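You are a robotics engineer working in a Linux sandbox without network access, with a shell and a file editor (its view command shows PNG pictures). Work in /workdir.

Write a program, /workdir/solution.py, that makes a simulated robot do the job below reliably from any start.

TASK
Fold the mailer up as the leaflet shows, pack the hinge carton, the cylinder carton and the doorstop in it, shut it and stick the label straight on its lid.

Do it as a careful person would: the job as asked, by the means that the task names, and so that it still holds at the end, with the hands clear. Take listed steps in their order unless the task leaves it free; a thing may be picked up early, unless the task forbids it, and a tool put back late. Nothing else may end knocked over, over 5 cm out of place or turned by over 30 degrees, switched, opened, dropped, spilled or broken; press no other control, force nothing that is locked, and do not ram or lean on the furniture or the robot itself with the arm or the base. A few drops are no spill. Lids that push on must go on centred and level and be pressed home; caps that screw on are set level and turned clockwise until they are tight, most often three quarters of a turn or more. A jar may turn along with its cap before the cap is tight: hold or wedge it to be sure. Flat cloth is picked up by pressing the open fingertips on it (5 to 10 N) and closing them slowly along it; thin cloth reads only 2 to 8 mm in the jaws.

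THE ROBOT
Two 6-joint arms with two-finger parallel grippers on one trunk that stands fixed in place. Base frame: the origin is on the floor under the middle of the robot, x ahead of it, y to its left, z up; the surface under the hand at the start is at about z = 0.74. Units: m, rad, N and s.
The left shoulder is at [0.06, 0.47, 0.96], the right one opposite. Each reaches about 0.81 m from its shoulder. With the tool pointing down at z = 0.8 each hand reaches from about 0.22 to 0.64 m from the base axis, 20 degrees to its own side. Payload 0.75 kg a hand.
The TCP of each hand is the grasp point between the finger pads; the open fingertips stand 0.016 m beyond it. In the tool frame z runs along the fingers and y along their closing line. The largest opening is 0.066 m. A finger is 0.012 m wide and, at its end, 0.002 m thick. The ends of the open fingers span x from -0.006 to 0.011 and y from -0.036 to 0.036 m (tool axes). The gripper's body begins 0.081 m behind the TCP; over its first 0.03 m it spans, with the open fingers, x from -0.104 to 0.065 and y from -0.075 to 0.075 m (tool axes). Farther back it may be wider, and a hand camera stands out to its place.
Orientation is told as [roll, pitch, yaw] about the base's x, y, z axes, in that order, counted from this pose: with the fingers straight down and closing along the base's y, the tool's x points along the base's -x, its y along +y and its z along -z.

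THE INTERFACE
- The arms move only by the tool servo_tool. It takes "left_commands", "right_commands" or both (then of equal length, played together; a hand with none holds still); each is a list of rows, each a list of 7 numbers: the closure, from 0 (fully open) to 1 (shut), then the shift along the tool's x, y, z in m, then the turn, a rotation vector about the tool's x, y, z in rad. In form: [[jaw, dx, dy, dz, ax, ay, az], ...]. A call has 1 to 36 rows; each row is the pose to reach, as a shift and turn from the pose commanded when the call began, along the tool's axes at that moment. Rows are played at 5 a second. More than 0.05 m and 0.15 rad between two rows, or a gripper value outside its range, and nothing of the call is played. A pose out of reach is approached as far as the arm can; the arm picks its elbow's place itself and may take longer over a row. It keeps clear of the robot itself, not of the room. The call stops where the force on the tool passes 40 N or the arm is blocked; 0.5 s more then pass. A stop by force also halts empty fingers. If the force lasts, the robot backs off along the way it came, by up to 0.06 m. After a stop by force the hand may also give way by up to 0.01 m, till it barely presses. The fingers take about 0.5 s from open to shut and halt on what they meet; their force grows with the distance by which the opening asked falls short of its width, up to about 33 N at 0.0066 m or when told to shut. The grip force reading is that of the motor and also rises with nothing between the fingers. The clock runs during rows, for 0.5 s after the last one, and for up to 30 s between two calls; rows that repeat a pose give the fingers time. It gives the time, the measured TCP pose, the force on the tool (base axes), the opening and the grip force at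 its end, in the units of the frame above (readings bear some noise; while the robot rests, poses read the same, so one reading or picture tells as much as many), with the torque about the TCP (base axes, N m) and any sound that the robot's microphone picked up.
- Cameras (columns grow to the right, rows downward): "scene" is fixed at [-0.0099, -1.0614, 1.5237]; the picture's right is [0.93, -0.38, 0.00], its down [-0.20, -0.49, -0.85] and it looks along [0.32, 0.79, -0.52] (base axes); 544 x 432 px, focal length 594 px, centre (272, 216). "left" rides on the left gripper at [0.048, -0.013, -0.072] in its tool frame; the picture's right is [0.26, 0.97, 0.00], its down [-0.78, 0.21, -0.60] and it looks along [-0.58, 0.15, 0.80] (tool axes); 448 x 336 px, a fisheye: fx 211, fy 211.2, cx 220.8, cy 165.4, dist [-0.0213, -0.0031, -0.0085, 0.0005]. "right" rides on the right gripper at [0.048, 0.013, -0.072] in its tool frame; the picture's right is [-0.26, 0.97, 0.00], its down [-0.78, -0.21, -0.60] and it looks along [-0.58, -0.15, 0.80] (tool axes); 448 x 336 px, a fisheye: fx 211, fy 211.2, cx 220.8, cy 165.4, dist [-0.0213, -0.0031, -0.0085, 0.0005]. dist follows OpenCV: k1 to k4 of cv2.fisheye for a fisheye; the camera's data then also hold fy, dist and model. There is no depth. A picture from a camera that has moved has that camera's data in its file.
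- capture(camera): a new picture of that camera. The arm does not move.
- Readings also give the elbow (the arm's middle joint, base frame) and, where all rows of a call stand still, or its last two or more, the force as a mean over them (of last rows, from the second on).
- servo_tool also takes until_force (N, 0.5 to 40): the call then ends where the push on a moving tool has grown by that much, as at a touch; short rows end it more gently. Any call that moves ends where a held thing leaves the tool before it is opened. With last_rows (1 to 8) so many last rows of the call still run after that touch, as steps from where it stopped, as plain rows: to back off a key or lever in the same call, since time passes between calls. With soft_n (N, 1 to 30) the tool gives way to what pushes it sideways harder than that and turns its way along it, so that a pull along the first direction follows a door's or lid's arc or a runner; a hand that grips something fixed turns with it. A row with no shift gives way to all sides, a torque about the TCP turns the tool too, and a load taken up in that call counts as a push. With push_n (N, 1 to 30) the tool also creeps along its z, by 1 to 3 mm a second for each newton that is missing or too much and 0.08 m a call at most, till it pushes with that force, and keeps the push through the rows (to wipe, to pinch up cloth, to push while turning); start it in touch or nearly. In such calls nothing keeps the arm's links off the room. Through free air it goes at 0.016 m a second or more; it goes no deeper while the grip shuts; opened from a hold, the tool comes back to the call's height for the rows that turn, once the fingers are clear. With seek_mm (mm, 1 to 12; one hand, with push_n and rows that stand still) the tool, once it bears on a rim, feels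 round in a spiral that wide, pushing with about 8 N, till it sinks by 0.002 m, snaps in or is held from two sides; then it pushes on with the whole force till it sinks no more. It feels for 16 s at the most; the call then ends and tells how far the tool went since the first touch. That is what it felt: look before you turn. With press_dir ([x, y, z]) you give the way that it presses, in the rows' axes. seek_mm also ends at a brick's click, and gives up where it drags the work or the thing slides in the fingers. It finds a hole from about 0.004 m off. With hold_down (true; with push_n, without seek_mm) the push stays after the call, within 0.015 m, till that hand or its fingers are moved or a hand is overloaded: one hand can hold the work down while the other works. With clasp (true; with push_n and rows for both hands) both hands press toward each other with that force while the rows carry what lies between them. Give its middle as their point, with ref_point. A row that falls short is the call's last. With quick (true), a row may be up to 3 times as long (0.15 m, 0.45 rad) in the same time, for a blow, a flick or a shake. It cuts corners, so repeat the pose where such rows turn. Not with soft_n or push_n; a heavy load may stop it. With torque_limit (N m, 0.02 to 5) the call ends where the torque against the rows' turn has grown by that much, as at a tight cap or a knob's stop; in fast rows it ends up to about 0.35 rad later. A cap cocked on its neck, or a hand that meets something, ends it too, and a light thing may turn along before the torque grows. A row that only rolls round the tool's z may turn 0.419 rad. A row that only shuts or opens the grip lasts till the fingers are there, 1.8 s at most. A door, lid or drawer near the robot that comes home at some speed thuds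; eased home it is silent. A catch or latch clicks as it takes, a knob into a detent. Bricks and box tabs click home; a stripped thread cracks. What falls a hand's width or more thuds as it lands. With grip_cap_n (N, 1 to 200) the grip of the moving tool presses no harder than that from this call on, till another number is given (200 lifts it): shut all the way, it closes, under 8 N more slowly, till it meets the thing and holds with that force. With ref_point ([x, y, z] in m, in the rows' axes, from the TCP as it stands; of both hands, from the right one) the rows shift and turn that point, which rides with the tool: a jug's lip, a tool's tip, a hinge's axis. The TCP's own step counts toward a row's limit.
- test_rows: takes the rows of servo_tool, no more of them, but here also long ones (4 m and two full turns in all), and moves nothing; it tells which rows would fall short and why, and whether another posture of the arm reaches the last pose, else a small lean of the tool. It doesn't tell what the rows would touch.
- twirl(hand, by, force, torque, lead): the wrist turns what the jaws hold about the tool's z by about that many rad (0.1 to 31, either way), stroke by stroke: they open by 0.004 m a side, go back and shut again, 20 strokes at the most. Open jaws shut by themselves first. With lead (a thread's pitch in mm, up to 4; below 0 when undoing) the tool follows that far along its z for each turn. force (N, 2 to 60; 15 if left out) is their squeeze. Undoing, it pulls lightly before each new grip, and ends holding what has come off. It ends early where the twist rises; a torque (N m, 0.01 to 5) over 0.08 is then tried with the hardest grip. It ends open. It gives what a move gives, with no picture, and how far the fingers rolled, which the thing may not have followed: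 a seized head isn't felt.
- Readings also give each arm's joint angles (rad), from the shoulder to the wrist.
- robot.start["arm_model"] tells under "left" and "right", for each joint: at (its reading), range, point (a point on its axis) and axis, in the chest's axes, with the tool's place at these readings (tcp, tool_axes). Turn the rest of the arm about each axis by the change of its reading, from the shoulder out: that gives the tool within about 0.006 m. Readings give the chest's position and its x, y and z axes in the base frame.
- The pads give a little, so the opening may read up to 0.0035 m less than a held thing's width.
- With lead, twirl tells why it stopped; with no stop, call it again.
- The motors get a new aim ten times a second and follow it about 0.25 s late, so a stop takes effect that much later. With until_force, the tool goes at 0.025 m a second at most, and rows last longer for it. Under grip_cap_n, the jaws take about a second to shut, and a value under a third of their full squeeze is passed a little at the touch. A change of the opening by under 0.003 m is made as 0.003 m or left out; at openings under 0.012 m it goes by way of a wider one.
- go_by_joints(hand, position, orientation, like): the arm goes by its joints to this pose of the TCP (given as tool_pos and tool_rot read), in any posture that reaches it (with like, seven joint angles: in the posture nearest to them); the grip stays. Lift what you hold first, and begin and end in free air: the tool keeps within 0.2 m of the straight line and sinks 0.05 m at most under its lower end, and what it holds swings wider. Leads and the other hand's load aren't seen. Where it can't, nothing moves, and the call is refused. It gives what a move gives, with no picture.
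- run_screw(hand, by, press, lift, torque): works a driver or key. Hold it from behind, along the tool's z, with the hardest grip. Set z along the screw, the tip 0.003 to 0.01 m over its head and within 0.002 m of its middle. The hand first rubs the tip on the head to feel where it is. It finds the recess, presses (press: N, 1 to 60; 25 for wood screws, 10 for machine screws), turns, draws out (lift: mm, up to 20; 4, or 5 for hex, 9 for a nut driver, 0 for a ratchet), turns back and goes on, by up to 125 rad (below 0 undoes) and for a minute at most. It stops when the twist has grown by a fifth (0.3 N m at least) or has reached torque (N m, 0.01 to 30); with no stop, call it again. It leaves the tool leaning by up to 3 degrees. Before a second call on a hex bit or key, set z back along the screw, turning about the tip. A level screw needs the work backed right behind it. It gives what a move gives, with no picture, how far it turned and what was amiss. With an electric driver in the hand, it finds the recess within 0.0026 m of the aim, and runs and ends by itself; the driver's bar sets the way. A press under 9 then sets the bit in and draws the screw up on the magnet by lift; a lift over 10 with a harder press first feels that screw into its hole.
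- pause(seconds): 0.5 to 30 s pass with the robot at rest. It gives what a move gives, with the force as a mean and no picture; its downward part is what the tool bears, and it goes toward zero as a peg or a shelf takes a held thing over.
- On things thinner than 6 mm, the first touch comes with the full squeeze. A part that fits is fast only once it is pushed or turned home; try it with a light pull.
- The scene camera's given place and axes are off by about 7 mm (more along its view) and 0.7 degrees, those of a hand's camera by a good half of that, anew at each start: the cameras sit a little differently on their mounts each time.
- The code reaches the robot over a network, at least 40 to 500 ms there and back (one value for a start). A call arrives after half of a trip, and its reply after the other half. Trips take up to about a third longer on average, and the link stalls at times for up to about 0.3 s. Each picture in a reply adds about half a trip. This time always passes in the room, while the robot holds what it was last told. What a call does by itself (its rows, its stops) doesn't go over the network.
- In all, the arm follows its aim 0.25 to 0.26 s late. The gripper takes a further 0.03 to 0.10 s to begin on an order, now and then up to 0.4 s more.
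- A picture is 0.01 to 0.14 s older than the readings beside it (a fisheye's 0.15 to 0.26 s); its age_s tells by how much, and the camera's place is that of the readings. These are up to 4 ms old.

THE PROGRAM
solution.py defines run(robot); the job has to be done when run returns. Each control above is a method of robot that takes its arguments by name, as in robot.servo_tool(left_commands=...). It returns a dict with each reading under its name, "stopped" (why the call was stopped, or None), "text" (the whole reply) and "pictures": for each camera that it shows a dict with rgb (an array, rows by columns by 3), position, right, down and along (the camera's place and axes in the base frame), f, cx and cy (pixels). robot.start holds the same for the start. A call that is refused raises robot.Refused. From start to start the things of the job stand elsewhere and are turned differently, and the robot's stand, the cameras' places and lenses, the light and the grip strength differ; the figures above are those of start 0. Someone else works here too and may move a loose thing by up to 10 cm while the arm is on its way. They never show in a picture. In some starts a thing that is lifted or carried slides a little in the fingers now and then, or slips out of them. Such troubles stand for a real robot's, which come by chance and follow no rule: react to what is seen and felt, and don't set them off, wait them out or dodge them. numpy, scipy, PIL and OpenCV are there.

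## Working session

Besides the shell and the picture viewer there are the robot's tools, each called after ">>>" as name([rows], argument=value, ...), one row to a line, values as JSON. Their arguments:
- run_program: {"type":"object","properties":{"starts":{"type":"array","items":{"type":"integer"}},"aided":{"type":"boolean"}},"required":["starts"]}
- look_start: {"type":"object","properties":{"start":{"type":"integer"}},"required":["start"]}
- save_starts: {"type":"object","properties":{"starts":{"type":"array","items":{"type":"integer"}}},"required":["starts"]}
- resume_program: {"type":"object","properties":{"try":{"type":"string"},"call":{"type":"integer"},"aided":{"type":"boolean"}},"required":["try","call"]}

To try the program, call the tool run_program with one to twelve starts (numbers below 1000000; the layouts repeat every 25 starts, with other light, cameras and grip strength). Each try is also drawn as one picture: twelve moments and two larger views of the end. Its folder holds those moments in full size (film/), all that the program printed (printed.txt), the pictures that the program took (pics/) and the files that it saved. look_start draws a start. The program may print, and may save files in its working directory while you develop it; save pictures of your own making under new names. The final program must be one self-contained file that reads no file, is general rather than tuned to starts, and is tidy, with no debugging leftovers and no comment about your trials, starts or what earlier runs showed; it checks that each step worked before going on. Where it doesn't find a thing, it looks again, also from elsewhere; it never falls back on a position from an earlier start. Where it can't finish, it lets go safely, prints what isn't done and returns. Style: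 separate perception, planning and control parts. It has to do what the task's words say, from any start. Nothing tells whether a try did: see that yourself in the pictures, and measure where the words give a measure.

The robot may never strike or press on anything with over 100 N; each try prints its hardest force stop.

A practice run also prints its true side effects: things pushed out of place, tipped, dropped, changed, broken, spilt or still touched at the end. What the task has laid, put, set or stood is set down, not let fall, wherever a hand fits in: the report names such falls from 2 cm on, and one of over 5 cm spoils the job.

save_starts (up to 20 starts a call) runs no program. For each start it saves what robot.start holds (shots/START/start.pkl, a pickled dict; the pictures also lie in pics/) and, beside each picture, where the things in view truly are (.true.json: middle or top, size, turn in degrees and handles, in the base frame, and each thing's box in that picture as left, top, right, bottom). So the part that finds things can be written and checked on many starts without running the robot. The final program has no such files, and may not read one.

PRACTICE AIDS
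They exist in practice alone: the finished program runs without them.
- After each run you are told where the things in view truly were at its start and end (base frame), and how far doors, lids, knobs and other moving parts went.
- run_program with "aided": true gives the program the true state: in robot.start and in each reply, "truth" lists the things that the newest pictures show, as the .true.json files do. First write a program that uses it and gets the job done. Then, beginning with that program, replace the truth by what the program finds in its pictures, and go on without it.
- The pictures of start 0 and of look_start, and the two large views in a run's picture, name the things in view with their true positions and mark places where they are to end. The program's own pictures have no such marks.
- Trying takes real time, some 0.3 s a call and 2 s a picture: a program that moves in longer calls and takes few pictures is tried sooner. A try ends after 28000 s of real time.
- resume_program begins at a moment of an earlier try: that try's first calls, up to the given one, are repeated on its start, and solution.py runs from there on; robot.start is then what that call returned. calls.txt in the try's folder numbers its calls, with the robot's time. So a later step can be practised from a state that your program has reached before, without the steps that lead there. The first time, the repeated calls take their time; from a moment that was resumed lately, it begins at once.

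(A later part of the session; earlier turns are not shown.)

```bash
cd /workdir && cat dev/harness.py dev/steps.py dev/check.py dev/dry.py dev/layouts.py dev/sel.py
```

```text
import sys, os, glob, pickle, time, types
import numpy as np, cv2
def build():
    return ''.join(open(f).read() for f in sorted(glob.glob('/workdir/src/[a-z]_*.py')))
sol=types.ModuleType('sol'); sys.modules['sol']=sol
for f in sorted(glob.glob('/workdir/src/[a-z]_*.py')): exec(compile(open(f).read(),f,'exec'),sol.__dict__)
from sol import *
np.set_printoptions(precision=1,suppress=True,linewidth=170)
def draw(view,mailer=None,S=1.5):
    im=cv2.resize(view.rgb.astype(np.uint8)[:,:,::-1],None,fx=S,fy=S,interpolation=cv2.INTER_CUBIC)
    if mailer is not None:
        E=Edges(mailer,view)
        if len(E.index):
          off,w=E.search(view,np.full(len(E.index),2.5)); ok=(w>.2)&(abs(off)<1.6)
          for p,o,k in zip((E.pixels+.5)*S-.5,E.outline,ok): cv2.circle(im,(int(round(p[0])),int(round(p[1]))),1,((0,255,0) if o else (255,255,0)) if k else ((0,0,255) if o else (255,0,255)),-1)
    return im if view.name=='scene' else im[::-1,::-1].copy()
def grid(ims,n):
    h=max(i.shape[0] for i in ims); w=max(i.shape[1] for i in ims)
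    ims=[np.pad(i,((0,h-i.shape[0]),(0,w-i.shape[1]),(0,0))) for i in ims]; ims+=[ims[0]*0]*(-len(ims)%n)
    return np.vstack([np.hstack(ims[r:r+n]) for r in range(0,len(ims),n)])
def short(n): return n.replace('mailer ','').replace(' wall','').replace('lid wing','wing').replace(' flap','')
class Logged:
    def __init__(s,robot,n=0): s._r=robot; s.n=n; s.start=robot.start; s.Refused=robot.Refused; s.truth={}; s.fresh={}; s.time=0; s._note(robot.start)
    def _note(s,r):
        s.time=r.get('time_s',s.time)
        t=r.get('truth')
        if t and r.get('pictures'):
            for x in (t['things'] if isinstance(t,dict) else t): s.truth[short(x['name'])]=x; s.fresh[short(x['name'])]=x
    def __getattr__(s,k):
        if k.startswith('_'): raise AttributeError(k)
        f=getattr(s._r,k)
        def g(**kw):
            try: r=f(**kw)
            finally: s.n+=1
            s._note(r)
            for l in r['text'].splitlines():
                if not any(w in l for w in('_tool_','_force','_mean force','_torque','_opening','joint angles','_elbow','chest ','time_s','allow a turn','stops so far')) and l!='taken': print(f'  [{s.n}]',l[:260])
            return r
        return g
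    def angles(s):
        f,s.fresh=s.fresh,{}
        m=f.get('mailer')
        for w,sg in(('back',1),('front',-1)):
            e=f.get('left '+w+' ear') or f.get('right '+w+' ear')
            if m and e and w not in f and abs(e['now'])<8:
                d=turn(-EZ*(m['yaw']+90)*DEG)@(np.array(e['centre'])-m['centre']); a=np.arctan2(d[2],sg*d[0]-.0615)/DEG
                if abs(a)>4: f[w+'~']={'now':a}
        return (f"mailer {m['centre']} {m['yaw']+90} t{m['tilt']} " if m else '')+' '.join(f"{k.replace('right ','R').replace('left ','L')}={v['now']:.0f}" for k,v in f.items() if 'now' in v and abs(v['now'])>.6)
def save(obj,rig,name):
    r=rig.robot; rig.robot=None; pickle.dump((obj,r.n),open(f'ck_{name}.pkl','wb')); rig.robot=r; print(f'CHECKPOINT {name} call {r.n} t={r.time}')
def restore(robot,run,name):
    obj,n=pickle.load(open(glob.glob(f'/workdir/runs/{run}*/ck_{name}.pkl')[0],'rb'))
    rig=obj if isinstance(obj,Rig) else obj.rig
    for a in rig.arms.values(): a.__dict__.setdefault('trim',np.zeros(6))
    rig.robot=Logged(robot,n); return obj
SHOTS=[]
def shot(rig,label,names=('left','right','scene'),overlay=False):
    vs=[]
    for n in names:
        v=rig.look(n); vs.append(v); im=draw(v,rig.estimator.mailer if overlay else None,1 if n!='scene' else .8235)[:336]
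        cv2.putText(im,label,(5,20),0,.6,(0,255,255),2); SHOTS.append(im)
    print(label,'|',rig.robot.angles(),'|',*[f'{h[0]}:{rig.estimator.mailer.base.inverse()(rig.tip(h).p)*1e3} Fz{rig.arms[h].force[2]:.0f} o{rig.arms[h].opening*1e3:.1f}' for h in HANDS])
    pickle.dump((vs,rig.estimator,dict(rig.robot.truth)),open(f'shot_{len(SHOTS):03d}.pkl','wb'))
    cv2.imwrite('shots.png',grid(SHOTS[-24:],4))
    return vs
class X:
    """experiment helper: holds are for the left hand in the mailer frame"""
    def __init__(s,rig): s.rig=rig; s.est=rig.estimator
    @property
    def B(s): return s.est.mailer.base
    def W(s,h,k): return k.sided(h).moved(s.B)
    def at(s,h,f=0): t=s.rig.tip(h); return s.B.inverse()(t((0,f*SIDE[h]*t.opening/2,0)))*1e3
    def go(s,h,keys,**kw):
        r=s.rig.move({h:[s.W(h,k) for k in keys]},**kw)
        if r: raise SystemExit('STOP '+r)
    def to(s,h,k,z=0,world=False,loaded=False):
        g=k if world else s.W(h,k); A=s.rig.arms; o=OTHER[h]; t=time.process_time()
        ob=Obstacles([s.est.mailer.cloud(),arm_cloud(s.est,o,A[o].q,A[o].opening),box_cloud(on_table(.493,-.383,6*DEG)(block((-65,60),(-62,62),(0,76))))],loaded)
        q=s.est.joints_for(h,g)
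        if q is None: raise SystemExit('NOIK')
        for m in (.022,.012,.005):
            r=find_route(s.est,h,A[h].q,q,A[h].opening if loaded else g.opening,ob,m)
            if r: break
        if m<.02 or time.process_time()-t>1: print('route',m,r and len(r),round(time.process_time()-t,1))
        r=s.rig.follow({h:r},{h:g.opening})
        if r: raise SystemExit('STOP '+r)
    def prise(s,h,F,fwd=0,top=45,J=66):
        near,touch,rock=F.prise(fwd,top,J); s.to(h,near[0]); s.go(h,near[1:]); s.go(h,touch,speed=.02,touching=True)
        s.push(h,[rock[0].opened(J*MM)],11,speed=.05); s.rig.grip(h,closure(J*MM-.01),grip_cap_n=3)
        s.push(h,[k.opened(J*MM-.01) for k in rock[1:]],11,spin=.5); s.ang('prise top')
        s.go(h,[rock[-1].opened(.066).backed(.03),rock[-1].opened(.066).shifted(EZ*.08)],grip_cap_n=200); s.ang('prised')
    def push(s,h,keys,n,**kw):
        r=s.rig.move({h:[s.rig.pressing(h,s.W(h,k),n) for k in keys]},touching=True,**kw)
        if r: raise SystemExit('STOP '+r)
    def shot(s,label,names=('left','right','scene'),**kw): return shot(s.rig,label,names,**kw)
    def ang(s,label=''):
        s.rig.robot.capture(camera='scene'); print(label,s.rig.robot.angles())
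    def see(s,h,exp={},spread=8,slide=.003,flat=False):
        s.est.expect(exp,spread); s.est.loosen(slide,min(slide*8,.06)); v=s.rig.look(h); sh=(s.est.observe_flat if flat else s.est.observe)(v); m=s.est.mailer
        print(f'see {h} {sh:.2f} {m.place*[1e3,1e3,57.3]}',' '.join(f'{k}={m.degrees(k):.1f}~{s.est.doubt(k):.1f}' for k in HINGES if abs(m.degrees(k))>.6 or k in exp),'| TRUE',s.rig.robot.angles())
        im=draw(v,m,1); SHOTS.append(im); cv2.imwrite('shots.png',grid(SHOTS[-24:],4)); pickle.dump(([v],s.est,dict(s.rig.robot.truth)),open(f'shot_{len(SHOTS):03d}.pkl','wb'))
def brief():
    a0=Logged.angles; Logged.angles=lambda s:' '.join(w for w in a0(s).replace(' ear','ear').split(' ') if not any(k in w for k in('top','outer','inner','ear','front')))
    def see(s,h,exp={},spread=8,slide=.003):
        s.est.expect(exp,spread); s.est.loosen(slide,min(slide*8,.06)); v=s.rig.look(h); sh=s.est.observe(v); m=s.est.mailer
        print(f'see {h} {sh:.2f} {m.place*[1e3,1e3,57.3]}',' '.join(f'{k}={m.degrees(k):.1f}~{s.est.doubt(k):.1f}' for k in exp),'| TRUE',s.rig.robot.angles())
        im=draw(v,m,1); SHOTS.append(im); pickle.dump(([v],s.est,dict(s.rig.robot.truth)),open(f'shot_{len(SHOTS):03d}.pkl','wb'))
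    X.see=see
from harness import *
L,R='left','right'
def wall(rig,x,w,h=L):
    F=ear_flap(w); n=f'{h} {w} ear'
    P=Flap(F.crease[:2],EY,55.4,0)
    fw=15 if w=='back' else 0; x.to(h,P.prise(fw,35)[0][0]); x.see(h,slide=.004)
    x.prise(h,P,fw,35); x.see(h,{n:6},slide=.003)
    s=F.scoop(42,30); x.to(h,s[0]); x.go(h,s[1:2]); x.go(h,s[2:],speed=.03,touching=True); print('scoop',x.at(h),s[-1].p*1e3,rig.arms[h].force)
    e=EAR_BEND[0]
    x.go(h,[F.outer_finger(F.point(r,a),45,30) for r,a in ((49,15),(48,28),(42,38))]+[F.outer_finger(F.point(28,e-1),e,30)],speed=.04)
    x.go(h,[ear_pinch(w,0,5)],speed=.04,rest=2); x.ang('pinched')
    for K in((11,22,33,44),(55,66),(77,88,99,110),(121,132),(139,146)):
        x.go(h,[ear_pinch(w,k,5) for k in K],speed=.05,spin=.4,touching=True); x.ang(f'{K[-1]}')
    x.go(h,[ear_pinch(w,k,10) for k in (132,110,88,77)],speed=.05,spin=.4); k=ear_pinch(w,77,14)
    x.go(h,[k,k.backed(.045),k.backed(.045).shifted(EZ*.06)],speed=.08); x.shot('free',(h,'scene'))
def ear(rig,x,w,h,ang):
    K=ear_sweep(w,ang); x.to(h,K[0]); x.go(h,K[1:],speed=.07); x.shot('ear',(h,'scene'))
    x.go(h,[K[-3],K[-3].backed(.07)],speed=.12)
def hold(rig,x,h):
    x.to(h,inner_wall_hold(70)); x.see(h,slide=.004); x.go(h,[inner_wall_hold(12)]); x.push(h,[resting(inner_wall_hold(0),2.8)],10,speed=.03); z=x.at(h); rig.felt(h,TABLE_Z+CARD); print('felt',z,x.at(h),rig.arms[h].force)
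def side(rig,x,h):
    x.prise(h,SIDE_FLAP,0,42,61); s,r=side_lift(); x.to(h,s[0]); x.go(h,s[1:2]); x.go(h,s[2:],speed=.03,touching=True); print('scoop',x.at(h),s[-1].p*1e3,rig.arms[h].force)
    x.go(h,r,speed=.06); x.shot('up',(h,'scene'))
    for k in side_roll():
        x.go(h,[k],speed=.05,touching=True,grip_cap_n=15,rest=1); x.shot(f'{k.opening*1e3:.0f}',(h,'scene'))
def sweep(rig,x,w,h,ang,last,shot=False):
    K=ear_sweep(w,ang,last); x.to(h,K[0],.15); x.go(h,K[1:],speed=.07); x.ang('ear')
    x.go(h,[K[-3],K[-4],K[-4].backed(.07)],speed=.12); x.ang('rest')
def roll(rig,x,h):
    s,r,e=side_roll()
    x.go(h,r[1:],speed=.05,touching=True); x.shot('roll',(h,'scene'))
    x.go(h,[e.shifted(-EY*.005).opened(.018),e],speed=.03,touching=True,rest=3); x.ang('shut')
    for t in (-6,-12):
        x.go(h,[at((-7,99.8,17),SIDE_WALL.axes(t,22),0)],spin=.15,touching=True,rest=2); x.ang(f't{t}')
    x.go(h,[e]); k=e.opened(.04); x.go(h,[k,k.backed(.09)]); x.shot('free',(h,'scene'))
SIZE={'hinge carton':(85,52,18),'cylinder carton':(75,42,20),'doorstop':(38,38,20)}
def pack(rig,x,name,pos,yaw,y,nudge=0,fw=8):
    w,hh=SIZE[name][1:]; best=None
    for look in (yaw,yaw+180) if name!='doorstop' else range(0,360,15):
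        g=Hold(Pose((pos[0],pos[1],TABLE_Z+.005),leaning(look+180,fw,look)),.066); q=x.est.joints_for(L,g)
        if q is not None and q[2]>.25 and (best is None or q[2]>best[0]): best=(q[2],g)
    g=best[1]; x.to(L,g.shifted(EZ*.04),world=True); rig.settle(L,g.shifted(EZ*.03)); x.shot('over',(L,)); rig.move({L:[g]},speed=.06,rest=1)
    print('grip',rig.grip(L,SHUT,grip_cap_n=10),(rig.tip(L).p-g.p)*1e3); rig.move({L:[g.shifted(EZ*.12).opened(0)]}); x.shot('held',(L,))
    k=lambda y,z,o=0:at((2,y,z),leaning(0,fw,180),o)
    x.to(L,k(y,90).shifted(-EX*.01),loaded=True); x.go(L,[k(y,80),k(y,25)]); rig.settle(L,x.W(L,k(y,25))); x.go(L,[k(y,5)],speed=.04,touching=True,rest=1); x.shot('down',(L,'scene'))
    x.go(L,[k(y,7,w+6)],speed=.5,rest=2); x.go(L,[k(y,40,w+6)],speed=.08)
    if nudge:
        s=np.sign(nudge); x.go(L,[k(y-s*(w/2+14),40)]); x.go(L,[k(y-s*(w/2+14),9),k(y+nudge-s*(w/2+6),9),k(y-s*(w/2+6),9)],speed=.05)
    x.go(L,[k(y/2,100,66).shifted(-EX*.02)]); x.shot('set',(L,)); t=rig.robot.truth; m=t['mailer']; B=on_table(*m['centre'][:2],(m['yaw']+90)*DEG).inverse()
    print({n:(B(t[n]['centre'])*1e3,t[n]['yaw']-m['yaw']-90) for n in SIZE if n in t})
def fork(rig,x,h):
    k=tuck_fork(0,0,20,60); x.to(h,k.shifted(EY*.065),.2); x.go(h,[k,tuck_fork(0,0,-8,60)]); x.go(h,[tuck_fork(0,0,-8,5)],rest=1)
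def wing(rig,x,h,last=155):
    K=wing_sweep(last); x.to(h,K[0],.16); x.go(h,K[1:],speed=.07); x.shot('wing',(h,'scene'))
    x.go(h,[K[-3],K[-4],K[-4].backed(.07)],speed=.12); x.ang('rest')
def spread(rig,x,o=52):
    k=lambda z,o=0:at((2,-6,z),leaning(0,5,180),o)
    x.to(L,k(70)); x.go(L,[k(30)]); x.go(L,[k(8)],speed=.06); x.go(L,[k(8,o)],speed=.04,rest=2); x.go(L,[k(10,o-10),k(100,o-10).shifted(-EX*.02)]); x.go(L,[k(100,66).shifted(-EX*.02)]); x.shot('spread',(L,))
    t=rig.robot.truth; m=t['mailer']; B=on_table(*m['centre'][:2],(m['yaw']+90)*DEG).inverse()
    print({n:(B(t[n]['centre'])*1e3,t[n]['yaw']-m['yaw']-90) for n in SIZE if n in t})
def pinch_top(rig,x,h):
    k=tuck_fork(0,0,20,50); x.to(h,k.shifted(EY*.065)); x.go(h,[k,tuck_fork(0,0,-8,50)]); rig.settle(h,x.W(h,tuck_fork(0,0,-8,50))); print('pinch',rig.grip(h,SHUT,grip_cap_n=200))
def unpinch_top(rig,x,h):
    x.go(h,[tuck_fork(0,0,-8,40),tuck_fork(0,0,20,40),tuck_fork(0,0,20,40).shifted(EY*.1)],speed=.2)
def stroke(rig,x,h=L):
    A=lambda t:leaning(0,t,0)
    K=[on_tuck(l,t,r,A(ti),0,0,b) for l,t,r,b,ti in ((-14,55,30,30,22),(0,55,30,2,22),(24,60,30,2,22),(38,65,31,2,28),(45,70,32,2,33),(48,85,34,2,38),(52,100,36,2,42),(55,112,38,2,45),(62,114,38,2,45),(70,114,30,2,45))]
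    x.to(h,K[0])
    for i,k in enumerate(K[1:]):
        x.go(h,[k],speed=.05); rig.robot.capture(camera='right')
        if i in(2,6): x.shot('lid',(R,'scene'))
        else: x.ang('lid')
    x.shot('in',(L,R,'scene'))
"""dev: clearance of planned holds (mailer frame) from panels, table, stand, other hand; reach; drawing"""
import sys; sys.path.insert(0,'/workdir/dev')
from harness import *
from layouts import Fake
from scipy.spatial import ConvexHull
FLAT=Mailer((0,0,0),{k:0 for k in HINGES}); DOWN=Pose((0,0,-TABLE_Z))
def panel_points(p):
    g=np.mgrid[-.13:.31:.002,-.24:.24:.002].reshape(2,-1).T
    g=g[p.outside_by(g)<=0]
    c=p.corners[:,:2]; e=np.vstack([np.linspace(a,b,int(np.linalg.norm(b-a)/.001)+2) for a,b in zip(c,np.roll(c,-1,0))])
    g=np.vstack([g,e]); return np.vstack([np.c_[g,np.zeros(len(g))],np.c_[g,np.full(len(g),CARD)]])
PTS={n:panel_points(p) for n,p in PANELS.items()}
PN=['f+','b+','f-','b-','body','neck','d405','eye']
def hulls(op): return [ConvexHull(p).equations for p in gripper_parts(op)]
def clear(hold,m,limit=.008):
    out=[]; H=hulls(hold.opening); parts=gripper_parts(hold.opening)
    for n in PANELS:
        q=(hold.inverse()@DOWN@m.frame[n])(PTS[n]); best=[]
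        for k,E in enumerate(H):
            lo,hi=parts[k].min(0)-limit,parts[k].max(0)+limit
            w=q[((q>lo)&(q<hi)).all(1)]
            if len(w):
                d=(w@E[:,:3].T+E[:,3]).max(1).min()
                if d<limit: best.append((d,PN[k]))
        out+=[f"{n.replace('left ','L').replace('right ','R')}:{k}{d*1e3:+.0f}" for d,k in sorted(best)[:2]]
    return out
def surface(hold):
    P=[]
    for p in gripper_parts(hold.opening):
        s=np.linspace(0,1,9)[:,None,None,None]; P.append((p[:,None]*s+p[None]*(1-s)).reshape(-1,3))
    return hold(np.vstack(P))
def between(a,b):
    q=a.inverse()(surface(b)); r=b.inverse()(surface(a))
    return min(min((w@E[:,:3].T+E[:,3]).max(1).min() for E in hulls(h.opening)) for w,h in((q,a),(r,b)))
RIG=Rig(Fake(21))
def report(hand,keys,place=(.37,0,0),other=None,q=None):
    B=on_table(place[0],place[1],place[2]*DEG); q=RIG.estimator.joints_for(hand,B@keys[0][0]) if q is None else q
    if q is None: print('NOIK at first'); q=RIG.arms[hand].q
    prev=RIG.estimator.tip(hand,q)
    for hold,ang in keys:
        m=FLAT.folded(ang); g=B@hold; q0=q
        for s in np.linspace(0,1,12)[1:]:
            q1=RIG.estimator.joints_for(hand,Pose.toward(prev,g,s),q)
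            if q1 is not None: q=q1
        prev=g
        S=surface(hold); W=B(S); low=W[W[:,2]<.86]
        body=hold(np.vstack(gripper_parts(hold.opening)[4:]))[:,2].min()
        print(f"{str(hold.p*1e3):22s} o{hold.opening*1e3:2.0f} z{S[:,2].min()*1e3:3.0f}/{body*1e3:3.0f} st{(low[:,0].min()-.175)*1e3 if len(low) else 999:4.0f}",
              'NOIK' if q1 is None else f"q3 {q[2]:.2f} q4 {q[3]:.1f} q5 {q[4]:.2f} q6 {q[5]:.1f}", f"oth{between(hold,other)*1e3:.0f}" if other is not None else '',*clear(hold,m))
    return q
def render(items,views=((200,25),(270,0),(180,0),(180,89)),S=1.0,size=420,centre=(0,60,70)):
    rows=[]
    for holds,ang in items:
        m=FLAT.folded(ang); ims=[]
        for az,el in views:
            d=np.array([np.cos(az*DEG)*np.cos(el*DEG),np.sin(az*DEG)*np.cos(el*DEG),np.sin(el*DEG)]); r=unit(np.cross(EZ,d)); u=np.cross(d,r)
            px=lambda P:np.round(np.c_[(P*1e3-centre)@r,-(P*1e3-centre)@u]*S+size/2).astype(np.int32)
            im=np.full((size,size,3),255,np.uint8); faces=[]
            for n in PANELS: c=DOWN(m.corners(n)); faces.append((c.mean(0)@d-(1 if abs(c[:,2]).max()<.004 else 0),px(c),(110,170,215)))
            for h in holds:
                for p in gripper_parts(h.opening): c=h(p); faces.append((c.mean(0)@d,cv2.convexHull(px(c))[:,0],(120,120,120)))
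            for _,c,col in sorted(faces,key=lambda f:f[0]):
                o=im.copy(); cv2.fillConvexPoly(o,c,col); im=cv2.addWeighted(im,.35,o,.65,0); cv2.polylines(im,[c],True,(0,0,0),1)
            ims.append(im)
        rows+=ims
    cv2.imwrite('/workdir/tmp/a.png',grid(rows,4))
"""dev: run solution.py against a kinematic stand-in (no pictures)"""
import sys,os,runpy,collections; sys.path.insert(0,'/workdir/dev'); os.chdir('/workdir/tmp')
import harness; from harness import *
class Dummy:
    start={}; Refused=RuntimeError
    def capture(s,**k): return {'text':'','pictures':{}}
    def pause(s,**k): return {'text':''}
def send(s,steps,options,resume=True):
    for h in steps[0]:
        a=s.arms[h]; a.command,a.jaw=steps[-1][h]; a.q=a.aim; a.opening=(1-a.jaw)*.066
    s.robot.time+=len(steps)/5+.5
Rig._send=send; Rig.wait=lambda s,t=0:None
X.shot=X.see=X.ang=lambda *a,**k:None; harness.brief=lambda:None; harness.save=lambda *a:None
r0=harness.restore
def restore(*a):
    r=r0(*a); r.robot.truth=collections.defaultdict(lambda:collections.defaultdict(float)); return r
harness.restore=restore
runpy.run_path('/workdir/solution.py')['run'](Dummy()); print('dry ok')
import sys,json; sys.path.insert(0,'/workdir/dev')
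from harness import *
def truth(s):
    T={}
    for f in glob.glob(f'/workdir/shots/{s}/pics/*.true.json'):
        t=json.load(open(f)); t=t['things'] if isinstance(t,dict) else t
        for x in t: T[x['name']]=x
    return T
class Fake:
    def __init__(s,n): s.start=pickle.load(open(f'/workdir/shots/{n}/start.pkl','rb'))
if __name__=='__main__':
  ims=[]
  for s in range(25):
    T=truth(s); r=Fake(s); rig=Rig(r)
    cell=.0036; c0=np.array([.05,-.62]); size=(240,345)
    im=0
    v=rig.view('scene',r.start['pictures']['scene']); v.hidden[:]=False
    im=np.dstack([top_view(v,v.rgb[...,k],c0,size,cell,.74) for k in (2,1,0)]).astype(np.uint8).copy()
    px=lambda p:np.round((np.array(p)[...,:2]-c0)[...,::-1]/cell).astype(np.int32)
    m=T['mailer']; M=Mailer([*m['centre'][:2],(m['yaw']+90)*DEG],{k:0 for k in HINGES})
    for n in PANELS: cv2.polylines(im,[px(M.corners(n))],True,(0,255,255),1)
    for n,col in (('hinge carton',(255,128,0)),('cylinder carton',(0,255,0)),('doorstop',(0,0,255)),('label',(255,255,255))):
        if n in T:
            t=T[n]; F=on_table(*t['centre'][:2],t['yaw']*DEG); a,b=np.array(t['size'][:2])/2
            cv2.polylines(im,[px(F([(a,b,0),(a,-b,0),(-a,-b,0),(-a,b,0)]))],True,col,1)
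            if n=='label':
                F=on_table(*t['centre'][:2],(t['yaw']+90)*DEG); cv2.polylines(im,[px(F([(.103,.06,0),(.103,-.06,0),(-.017,-.06,0),(-.017,.06,0)]))],True,(255,0,255),1)
    cv2.line(im,px([.175,-.62]),px([.175,.62]),(0,0,255),1); cv2.circle(im,px([.36,0]),3,(0,0,255),-1)
    im=im[::-1,::-1].copy(); cv2.putText(im,str(s),(5,20),0,.6,(255,255,255),2); ims.append(im)
  cv2.imwrite('/workdir/tmp/a.png',grid(ims,5))
"""sel.py run i j k ... : small mosaic of chosen shots (negative = from the end)"""
import sys,glob; sys.path.insert(0,'/workdir/dev')
from harness import *
fs=sorted(glob.glob(f'/workdir/runs/{sys.argv[1]}*/shot_*.pkl')); ims=[]
for i in sys.argv[2:]:
    vs,est,_=pickle.load(open(fs[int(i.rstrip('o'))],'rb'))
    for v in vs:
        im=draw(v,est.mailer if i.endswith('o') else None,1 if v.name!='scene' else 2)
        if v.name=='scene':
            c=(v.project(est.mailer.base((0.02,0,0.06)))*2).astype(int); y,x=np.clip(c[1]-168,0,864-336),np.clip(c[0]-224,0,1088-448); im=im[y:y+336,x:x+448].copy()
        cv2.putText(im,i,(5,20),0,.6,(0,255,255),2); ims.append(im)
cv2.imwrite('/workdir/tmp/a.png',grid(ims,min(4,len(ims)))); print(len(fs))
```

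```bash
cd /workdir && for r in 029 034 035 043 044 047 048; do echo "=== $r"; tail -n +3 runs/${r}_start21/solution.py; done
```

```text
=== 029
L,R='left','right'
def drag(rig,x,goal,N,tilt=0,op=66):
    k=lambda z:at((0,125,z),leaning(-90,tilt,-20 if not tilt else 0),op)
    rig.move({h:[x.W(h,k(70))] for h in HANDS}); x.see(L,slide=.01,flat=True)
    rig.move({h:[x.W(h,k(10))] for h in HANDS}); rig.move({h:[rig.pressing(h,x.W(h,k(4)),N)] for h in HANDS},speed=.03,touching=True)
    a=[rig.tip(h).p for h in HANDS]; B=x.B; G=on_table(*goal); print('F',[rig.arms[h].force[2] for h in HANDS])
    rig.move({h:[rig.pressing(h,k(4).sided(h).moved(B.toward(G,s)),N) for s in (.25,.5,.75,1)] for h in HANDS},speed=.05,touching=True)
    b=[rig.tip(h).p for h in HANDS]; ang=lambda p:np.arctan2(*(p[0]-p[1])[1::-1])
    place=x.est.mailer.place+np.r_[(np.mean(b,0)-np.mean(a,0))[:2],ang(b)-ang(a)]; print('goal',np.array(goal)*[1e3,1e3,57.3],'hands',place*[1e3,1e3,57.3],[rig.arms[h].force[2] for h in HANDS])
    x.est.expect_place(place,.01,.08)
    rig.move({h:[x.W(h,k(70))] for h in HANDS}); x.see(L,slide=.01,flat=True)
def wall(rig,x,w,h=L):
    F=ear_flap(w); n=f'{h} {w} ear'
    P=Flap(F.crease[:2],EY,55.4,0)
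    fw=15 if w=='back' else 0; x.to(h,P.prise(fw,35)[0][0]); x.see(h,slide=.004)
    x.prise(h,P,fw,35); x.see(h,{n:6},slide=.003)
    s=F.scoop(45,30); x.to(h,s[0]); x.go(h,s[1:2]); x.go(h,s[2:],speed=.03,touching=True)
    e=EAR_BEND[w][0]
    x.go(h,[F.outer_finger(F.point(r,a),45,30) for r,a in ((49,15),(48,28),(42,38))]+[F.outer_finger(F.point(28,e-1),e,30)],speed=.04)
    x.go(h,[ear_pinch(w,0,4)],speed=.04,rest=2); x.ang('pinched')
    for K in(range(11,111,11),(121,132),(139,146)):
        x.go(h,[ear_pinch(w,k,4) for k in K],speed=.05,spin=.4,touching=True); print(ear_pinch(w,K[-1]).p*1e3,x.at(h),rig.arms[h].force); x.ang(f'{K[-1]}')
    x.shot('top',(h,'scene'))
    x.go(h,[ear_pinch(w,k,10) for k in (132,110,88,77)],speed=.05,spin=.4); k=ear_pinch(w,77,14)
    x.go(h,[k,k.backed(.045),k.backed(.045).shifted(EZ*.06)],speed=.08); x.shot('free',(h,'scene'))
def run(robot):
    rig=restore(robot,'007','cal'); x=X(rig)
    drag(rig,x,(.35,.04,-15*DEG),10); drag(rig,x,(.35,0,0),5); drag(rig,x,(.35,0,0),14)
    x.go(L,[at((40,230,130),leaning(0,0,0))])
    x.go(R,[inner_wall_hold(70)]); x.see(R,slide=.004); x.go(R,[inner_wall_hold(12)]); x.push(R,[inner_wall_hold(7.4)],16,speed=.03)
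    save(rig,rig,'held')
    wall(rig,x,'back'); save(rig,rig,'back')
    x.est.expect({'back':65,'lid':-8},8)
    wall(rig,x,'front'); save(rig,rig,'front')
=== 034
def run(robot):
    rig=restore(robot,'029','back'); x=X(rig)
    x.est.expect({'back':65,'lid':-8,'left back ear':0},8); rig.felt(R,TABLE_Z+CARD); rig.estimator.raise_arm(L,-.001)
    wall(rig,x,'front'); x.est.expect({'front':72,'left front ear':0,'left back ear':0},8); x.see(L); save(rig,rig,'front')
    ear(rig,x,'front',L,72); ear(rig,x,'back',L,64); x.est.expect({'left front ear':75,'left back ear':75},10)
    hold(rig,x,L); save(rig,rig,'lears')
    x.go(R,[inner_wall_hold(100)])
    ear(rig,x,'front',R,72); ear(rig,x,'back',R,64); x.est.expect({'right front ear':75,'right back ear':75},10)
    x.to(R,SIDE_FLAP.prise(0,30)[0][0]); x.see(R); save(rig,rig,'ears')
    side(rig,x,R); save(rig,rig,'rolled')
=== 035
def run(robot):
    rig=restore(robot,'034','front'); x=X(rig)
    ear(rig,x,'front',L,66); ear(rig,x,'back',L,58); x.est.expect({'left front ear':75,'left back ear':75},10)
    hold(rig,x,L); save(rig,rig,'lears')
    x.go(R,[inner_wall_hold(100)])
    ear(rig,x,'front',R,66); ear(rig,x,'back',R,58); x.est.expect({'right front ear':75,'right back ear':75},10)
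    x.to(R,SIDE_FLAP.prise(0,30)[0][0]); x.see(R); save(rig,rig,'ears')
    side(rig,x,R); save(rig,rig,'rolled')
=== 043
def sweep(rig,x,w,h,ang,last):
    K=ear_sweep(w,ang,last); x.to(h,K[0]); x.go(h,K[1:],speed=.07); x.shot('ear',(h,'scene'))
    x.go(h,[K[-3],K[-4],K[-4].backed(.07)],speed=.12); x.shot('rest',(h,'scene'))
def run(robot):
    rig=restore(robot,'035','lears'); x=X(rig)
    x.go(R,[inner_wall_hold(100)])
    sweep(rig,x,'front',R,60,160); sweep(rig,x,'back',R,48,165); save(rig,rig,'ears')
    x.to(L,front_hold(-80,90,66)); x.go(L,[front_hold(-80,36,66)]); x.go(L,[front_hold(-66,36,8)],speed=.06); rig.grip(L,SHUT,grip_cap_n=20)
    u,r,a=side_lift(); x.go(L,[front_hold(z=84)],speed=.06); x.to(R,u[0],.15); x.go(R,u[1:],speed=.06); x.shot('under',(R,'scene'))
    x.go(R,r[:2]); x.push(L,[front_hold()],3,speed=.05)
    x.go(R,r[2:],speed=.08); x.shot('up',(R,'scene')); x.go(R,a,speed=.12); x.shot('free',(R,'scene')); save(rig,rig,'lifted')
=== 044
def run(robot):
    rig=restore(robot,'043','lifted'); x=X(rig)
    x.go(L,[front_hold(-70,40,30),front_hold(-80,45,66),front_hold(-80,130,66)],speed=.1,grip_cap_n=200)
    x.to(L,ear_clamp(50).shifted(EZ*.05+EY*.03),.15)
    x.to(R,front_hold(-80,90,66),.15); x.go(R,[front_hold(-80,36,66)]); x.go(R,[front_hold(-66,36,8)],speed=.06); rig.grip(R,SHUT,grip_cap_n=20); x.push(R,[front_hold()],2,speed=.03)
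    x.go(L,[ear_clamp(50).shifted(EZ*.015)]); x.ang('over')
    for A in ((50,56,62,68),(74,80,86,92)):
        x.push(L,[ear_clamp(a) for a in A],7,speed=.03,rest=1); x.shot(f'{A[-1]}',(L,'scene'))
    x.go(R,[front_hold(-62,40,30),front_hold(-64,45,50),front_hold(-64,130,50)],speed=.1,grip_cap_n=200); x.shot('let go',(R,'scene')); save(rig,rig,'clamped')
    s,r,e=side_roll(); K=lambda r,a:at(SIDE_WALL.point(r,a,4)-EX*7,SIDE_WALL.axes(40,0),8,-SIDE_WALL.finger)
    x.to(R,K(146,30),.17); x.go(R,[K(144,9),K(123,9)],speed=.06); x.go(R,[K(122,20)],speed=.06); x.ang('20')
    x.go(R,s[1:3],speed=.06); x.ang('45')
    x.go(R,s[3:]+r[:1],speed=.08); x.shot('stand',(R,'scene')); save(rig,rig,'stood')
    for k in (r[1:3],r[3:4],r[4:5],r[5:6],r[6:7],r[7:8]): x.go(R,k,speed=.04,touching=True,grip_cap_n=15,rest=1); x.shot('roll',(R,'scene'))
    x.go(R,[e],speed=.04,touching=True,rest=4); x.shot('shut',(R,'scene')); save(rig,rig,'squeezed')
    k=e.opened(.03); x.go(R,[k,k.backed(.1)],grip_cap_n=200); x.shot('free',(R,'scene'))
=== 047
def run(robot):
    rig=restore(robot,'044','stood'); x=X(rig)
    s,r,e=side_roll()
    for k in (r[1:6],r[6:8]): x.go(R,k,speed=.04,touching=True); x.shot('roll',(R,'scene'))
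    x.go(R,[e.shifted(-EY*.005).opened(.018),e],speed=.03,touching=True,rest=3); x.shot('shut',(R,'scene')); save(rig,rig,'squeezed')
    rig.wait(1.5); x.shot('wait',(R,'scene'))
    for t in (6,0,-6):
        x.go(R,[at((-7,99.8,17),SIDE_WALL.axes(t,22),0)],spin=.15,touching=True,rest=2); x.shot(f't{t}',(R,'scene'))
    x.go(R,[e]); k=e.opened(.04); x.go(R,[k],rest=2); x.shot('free',(R,'scene')); save(rig,rig,'rolled')
    print(rig.heard)
=== 048
def run(robot):
    rig=restore(robot,'047','rolled'); x=X(rig)
    s,r,e=side_roll(); g=e.shifted(EZ*.015)
    x.go(R,[g.opened(.02)]); rig.grip(R,SHUT); x.push(R,[g],2,speed=.03)
    x.go(L,[ear_clamp(92).shifted(EZ*.03),ear_clamp(92).shifted(EZ*.07+EY*.05)]); x.shot('free',(L,'scene'))
    sweep(rig,x,'front',L,88,164); sweep(rig,x,'back',L,88,168); save(rig,rig,'lears')
    K=lambda r,a:at(SIDE_WALL.point(r,a,4)-EX*7,SIDE_WALL.axes(40,0),8,-SIDE_WALL.finger)
    x.to(L,K(152,35),.17)
    x.go(R,[g.moved(about(np.array([0,.1046,0]),-EX*t*DEG)) for t in (4,8,12)],spin=.3,touching=True); x.ang('tilted')
    x.go(L,[K(148,12),K(120,15)],speed=.08); x.shot('under',(L,'scene'))
    x.go(L,[K(120,30)],speed=.06); x.ang('30')
    x.go(R,[g.moved(about(np.array([0,.1046,0]),-EX*t*DEG)) for t in (8,4)],spin=.3,touching=True); x.push(R,[g],3,speed=.03); x.ang('down')
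    x.go(L,s[2:3],speed=.06); x.ang('45')
    x.go(L,s[3:]+r[:1],speed=.08); x.shot('stand',(L,'scene')); save(rig,rig,'stood')
    roll(rig,x,L); save(rig,rig,'tray'); print(rig.heard)
```

```bash
cd /workdir && for r in 049 051 055 058 060 061 062 065 066 067; do echo "=== $r"; tail -n +3 runs/${r}_start21/solution.py; done; python dev/layouts.py
```

```text
=== 049
def run(robot):
    rig=restore(robot,'048','tray'); x=X(rig)
    s,r,e=side_roll(); k=e.shifted(EZ*.015).opened(.04); x.go(R,[k,k.backed(.09),at((0,200,150),leaning(0,0,0))])
    x.est.expect({'front':89,'back':89,'lid':0,**{f'{h} {p}':a for h in HANDS for p,a in (('front ear',90),('back ear',90),('outer',90),('top',81),('inner',99))}},1)
    x.est.expect({'lid':0},6)
    x.to(L,at((-20,120,150),leaning(0,10,-30))); x.see(L,slide=.005); x.see(R,slide=0)
    o=x.est.mailer.place[:2]-np.array([.357,.003]); print('offset',o*1e3)
    pack(rig,x,'hinge carton',np.array([.369,.321])+o,62,38,14); save(rig,rig,'one')
    pack(rig,x,'doorstop',np.array([.607,.208])+o,-25,-44,-16,14)
    pack(rig,x,'cylinder carton',np.array([.471,.327])+o,-37,-7); save(rig,rig,'packed')
    x.go(L,[at((-20,160,170),leaning(0,10,-30))]); x.see(L,{'lid':0},8,slide=.005)
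    fork(rig,x,R); wing(rig,x,L); save(rig,rig,'wing1')
=== 051
def run(robot):
    rig=restore(robot,'049','one'); x=X(rig); o=np.array([.0047,.0037]); see=lambda *a,**k:(x.est.expect(a[1],8),x.est.loosen(.004,.02),x.est.observe(rig.look(a[0])),print(x.est.mailer.place*[1e3,1e3,57.3],x.est.mailer.degrees('lid')))
    see(R,{'lid':0})
    pack(rig,x,'cylinder carton',np.array([.471,.327])+o,-37,-43); spread(rig,x)
    pack(rig,x,'doorstop',np.array([.607,.208])+o,-25,-6,0,12); save(rig,rig,'packed')
    x.to(L,at((-20,160,170),leaning(0,10,180))); see(R,{'lid':0})
    fork(rig,x,R); wing(rig,x,L); save(rig,rig,'wing1'); x.est.expect({'left wing':80},5)
    x.go(R,[tuck_fork(0,0,-8,40),tuck_fork(0,0,20,40),tuck_fork(0,0,20,40).shifted(EY*.1)])
    fork(rig,x,L); wing(rig,x,R); x.est.expect({'right wing':80},5); x.go(R,[wing_sweep()[0].shifted(EY*.05)]); save(rig,rig,'wing2')
    x.go(L,[tuck_fork(0,0,14,6)])
    x.go(L,[tuck_fork(l,t,14,6) for l,t in ((-8,22),(-15,45),(-22,65),(-30,85),(-33,100),(-35,118))],speed=.06,spin=.4); x.shot('tuck',(L,'scene'))
    x.go(L,[tuck_fork(l,t,14,6) for l,t in ((-25,90),(-10,70),(10,60))],speed=.06,spin=.4); x.go(L,[tuck_fork(10,60,14,30),tuck_fork(10,60,75,30)]); x.shot('free',(L,R,'scene')); save(rig,rig,'tucked')
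=== 055
import harness
def run(robot):
    rig=restore(robot,'049','one'); x=X(rig); see=lambda *a,**k:(x.est.expect(a[1],8),x.est.loosen(.004,.02),print(x.est.observe(rig.look(a[0])),x.est.mailer.place*[1e3,1e3,57.3],x.est.mailer.degrees('lid')))
    a0=Logged.angles; Logged.angles=lambda s:' '.join(w for w in a0(s).replace(' ear','ear').split(' ') if not any(k in w for k in('top','outer','inner','ear','front')))
    x.to(L,at((-20,160,170),leaning(0,10,180))); see(R,{'lid':0})
    pinch_top(rig,x,R); wing(rig,x,L,174); x.est.expect({'left wing':86},5)
    unpinch_top(rig,x,R); pinch_top(rig,x,L); wing(rig,x,R,174); x.est.expect({'right wing':86},5); see(R,{})
    x.to(R,wall_top_hold(90)); x.go(R,[wall_top_hold(70)]); x.push(R,[wall_top_hold()],6,speed=.03); save(rig,rig,'wings')
    x.go(L,[tuck_fork(0,0,-8,12),tuck_fork(0,0,16,12)],speed=.06); rig.grip(L,SHUT)
    x.go(L,[tuck_fork(l,t,16,0) for l,t in ((-12,22),(-20,45),(-26,65),(-31,85),(-34,100),(-35,116))],speed=.06,spin=.4,touching=True); x.shot('tuck',(L,'scene'))
    x.go(L,[tuck_fork(l,t,16,0) for l,t in ((-25,90),(-10,70),(10,60))],speed=.06,spin=.4,touching=True); x.go(L,[tuck_fork(10,60,16,30),tuck_fork(10,60,75,30)]); x.shot('free',(L,'scene')); save(rig,rig,'tucked')
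    x.est.expect({'tuck':56},5); stroke(rig,x)
    k=rig.aim(L); rig.move({L:[k.backed(.05).shifted(EZ*.03)]},speed=.05); rig.robot.capture(camera='right'); x.shot('let go',(L,'scene'))
    x.est.expect({'tuck':100,'lid':65},5); A=leaning(0,15,0)
    x.to(L,on_lid(60,100,A,25)); x.go(L,[on_lid(l,100,A) for l in (65,80)],speed=.04); x.ang('80'); x.push(L,[on_lid(91,104,A,1)],6,speed=.03,rest=2); x.shot('pressed',(L,R,'scene'))
    x.go(L,[on_lid(91,104,A,60)],speed=.06); rig.wait(2); x.shot('free',(L,R,'scene')); save(rig,rig,'shut')
=== 058
def run(robot):
    rig=restore(robot,'055','wings'); x=X(rig); brief()
    k=rig.aim(R); rig.move({R:[k.shifted(EZ*.03),k.shifted(EZ*.04-EY*.05)]})
    x.to(R,tuck_pinch(0,0,30,125)); x.see(R,{'tuck':0,'lid':0},spread=2); x.go(R,[tuck_pinch(0,0,30,95)]); x.go(R,[tuck_pinch(0,0,30)],speed=.05); rig.settle(R,x.W(R,tuck_pinch(0,0,30)))
    print('pinch',rig.grip(R,SHUT)); x.shot('pinch',(L,R,'scene')); unpinch_top(rig,x,L); x.to(L,at((-10,170,190),leaning(-70,35,-90),0)); save(rig,rig,'side')
    for l,t in ((15,20),(30,55),(42,90),(52,106),(58,110),(63,110),(70,105)):
        x.go(R,[tuck_pinch(l,t,0)],speed=.06,spin=.45,touching=True,rest=1); rig.robot.capture(camera='left')
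        if l in(58,70): x.shot(f'{l},{t}',(L,R,'scene'))
        else: x.ang(f'{l},{t}')
    x.est.expect({'lid':70,'tuck':100},3); save(rig,rig,'in')
    x.to(L,lid_press(70,30)); x.go(L,[lid_press(70,1)],speed=.04,touching=True,rest=1); x.ang('on')
    x.go(R,[tuck_pinch(70,103,8)],rest=2); x.go(R,[tuck_pinch(70,103,8,125)],speed=.06); x.shot('out',(R,'scene'))
    x.go(L,[lid_press(80)],speed=.04,touching=True); x.ang('80'); x.push(L,[lid_press(91)],6,speed=.03,rest=2); x.shot('pressed',(R,'scene'))
    x.go(L,[lid_press(91,70)],speed=.06); rig.wait(2); x.shot('free',(L,R,'scene')); save(rig,rig,'shut'); print(rig.heard)
=== 060
def run(robot):
    rig=restore(robot,'058','side'); x=X(rig); brief()
    x.go(R,[tuck_pinch(l,t,0) for l,t in ((15,20),(30,55),(42,95),(52,65),(61,45),(45,42),(32,44))],speed=.06,spin=.45,touching=True,rest=1); x.ang('32')
    x.go(R,[tuck_pinch(32,44,14)],rest=1); x.go(R,[tuck_pinch(32,44,14,125)],speed=.08); x.ang('out')
    x.est.expect({'lid':29,'tuck':44},5); x.to(R,at((-60,130,190),leaning(-60,25,-90),60)); x.see(R,{'lid':29,'tuck':44},slide=.005)
    x.to(L,backstop(14)); x.go(L,[backstop(-2)],speed=.04,touching=True,rest=1); x.see(R,{'lid':29,'tuck':44},slide=.003); save(rig,rig,'stop')
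    a,b=lid_cradle(x.est.mailer.degrees('lid'),45); x.to(R,a[0])
    for i,k in enumerate(a[1:]):
        x.go(R,[k],speed=.04,touching=True); rig.robot.capture(camera='left'); print(x.at(R)-k.sided(R).p*1e3,end=' ')
        if i in(2,6,8): x.shot(f'lid{i}',(R,'scene'))
        else: x.ang('lid')
    save(rig,rig,'in')
    x.go(R,b[:2],speed=.04,touching=True); x.ang('85'); x.push(R,b[2:],6,speed=.03,rest=2); x.shot('pressed',(R,'scene'))
    x.go(R,[b[2].backed(.06)],speed=.06); rig.wait(2); x.shot('free',(R,'scene')); save(rig,rig,'shut'); print(rig.heard)
=== 061
def run(robot):
    rig=restore(robot,'060','stop'); x=X(rig); brief()
    a,b=lid_cradle(x.est.mailer.degrees('lid'),45); x.to(R,a[0])
    for i,k in enumerate(a[1:]):
        x.go(R,[k],speed=.04,touching=True); rig.robot.capture(camera='left'); print(x.at(R)-k.sided(R).p*1e3,end=' ')
        if i in(2,6,8): x.shot(f'lid{i}',(R,'scene'))
        else: x.ang('lid')
    save(rig,rig,'in')
    x.go(R,b[:2],speed=.04,touching=True); x.ang('85'); x.push(R,b[2:],6,speed=.03,rest=2); x.shot('pressed',(R,'scene'))
    x.go(R,[b[2].backed(.06)],speed=.06); rig.wait(2); x.shot('free',(R,'scene')); save(rig,rig,'shut'); print(rig.heard)
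=== 062
def run(robot):
    rig=restore(robot,'061','shut'); x=X(rig); brief()
    x.est.expect({'lid':91,'tuck':89,'left wing':89,'right wing':89},1)
    x.go(L,[backstop(16)]); x.to(L,at((-20,190,190),leaning(-70,10,-60))); x.see(L,{},slide=.004)
    F=on_table(.446,-.392,6*DEG); save(rig,rig,'clear')
    for p,a in (((-20,0,160),leaning(0,0,0)),((-50,0,100),leaning(0,45,0)),((-60,20,85),leaning(-60,60,-60)),((-60,0,85),leaning(0,75,180))):
        k=at(p,a).moved(F)
        if x.est.joints_for(R,k) is None: print('noik',p); continue
        x.to(R,k,world=True); x.shot('label',(R,))
=== 065
def lab(rig):
    t=rig.robot.truth['label']; print('   label',t['centre'],t['yaw'],t['tilt'],t['size'],t['foot_top_z'])
def run(robot):
    rig=restore(robot,'062','clear'); x=X(rig); brief()
    F=on_table(.446+.004,-.392+.004,6*DEG); A=label_axes(45,-25); f=int(-np.sign(A[0,1]))
    K=lambda px,z,o,t=45:at((px,0,z),label_axes(t,-25),o,f).moved(F)
    x.to(R,K(-62,70,30),world=True)
    x.to(L,Hold(Pose((.33,-.17,.87),leaning(-70,40,-70)),.066),world=True)
    rig.move({R:[K(-55,62,30)]},speed=.06); rig.move({R:[K(-27,62,30)]},speed=.04,rest=1); x.shot('under',(L,R)); lab(rig)
    rig.move({R:[K(-27,76,30)]},speed=.03,rest=1); x.shot('raised',(L,R)); lab(rig)
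    rig.move({R:[K(-27,77,14),K(-27,78,0)]},speed=.03,rest=3); x.shot('shut',(L,R)); lab(rig); save(rig,rig,'pinched')
    for px,z in((-25,100),(-15,125),(-15,165)):
        rig.move({R:[K(px,z,0)]},speed=.04,rest=1); x.shot('lift',(L,R)); lab(rig)
    save(rig,rig,'lifted')
=== 066
def lab(rig):
    t=rig.robot.truth['label']; m=rig.robot.truth.get('lid'); print('   label',t['centre'],t['yaw'],t['tilt'],t['size'],t['foot_top_z'],'lid',m['centre'])
def run(robot):
    rig=restore(robot,'065','lifted'); x=X(rig); brief()
    f=int(-np.sign(label_axes(45)[0,1]))
    K=lambda px,z,o=0,t=45:at((px,-20,z),label_axes(t,-25),o,f).moved(x.B)
    x.to(L,at((90,190,130),leaning(-110,30,-110)))
    x.to(R,K(-4,170),world=True); rig.move({R:[K(-4,125)]},speed=.06); rig.settle(R,K(-4,122)); x.shot('over',(L,R)); lab(rig); save(rig,rig,'over')
    for P in(((-4,115),(-11,106)),((-17,96),(-22,85)),((-25,73),)):
        rig.move({R:[K(*p) for p in P]},speed=.03,rest=1); x.shot('down',(L,)); lab(rig)
    rig.move({R:[K(-25,73,16)]},speed=.03,rest=2); x.shot('open',(L,R)); lab(rig)
    for p in((-35,72),(-48,72),(-50,100)):
        rig.move({R:[K(*p,16)]},speed=.03,rest=1); x.shot('out',(L,)); lab(rig)
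    save(rig,rig,'laid')
=== 067
def lab(rig):
    t=rig.robot.truth['label']; m=rig.robot.truth['lid']; print('   label',t['centre'],t['yaw'],t['tilt'],t['foot_top_z'],'lid',m['centre'])
def run(robot):
    rig=restore(robot,'066','over'); x=X(rig); brief()
    G=LabelGrip(45,-25,90); F=x.B@Pose((0,-.02,0)); W=lambda ks:[k.moved(F) for k in ks]
    rig.move({R:W(G.lay(64.4)[1])},speed=.03,rest=1,touching=True); x.shot('down',(L,)); lab(rig)
    x.to(L,lid_hold(100).moved(F),world=True); rig.move({L:W([lid_hold(75)])}); rig.move({L:[rig.pressing(L,resting(lid_hold(0),64).moved(F),10)]},speed=.03,touching=True); x.shot('held',(L,'scene')); lab(rig)
    for k in G.leave(64.4):
        rig.move({R:W([k])},speed=.03,rest=1); x.shot('out',(L,)); lab(rig)
    rig.move({L:W([lid_hold(110)])}); x.to(L,at((20,190,150),leaning(-100,30,-100)))
    x.to(R,smoothing(0,0,90,0).moved(F),world=True)
    for dx,dy in((4,0),(-4,-20),(-4,20)):
        on=[rig.pressing(R,resting(smoothing(dx,dy,0,o),64).moved(F),5) for o in(0,66)]
        rig.move({R:W([smoothing(dx,dy,78,0)])}); rig.move({R:on[:1]},speed=.04,touching=True); print(rig.arms[R].force); rig.move({R:on[1:]},speed=.06,touching=True,rest=1); x.shot('wiped',(L,)); lab(rig)
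        rig.move({R:W([smoothing(dx,dy,80,66)])})
    x.to(R,at((-40,120,170),leaning(-70,15,-70))); x.shot('end',(L,R,'scene')); lab(rig)
```

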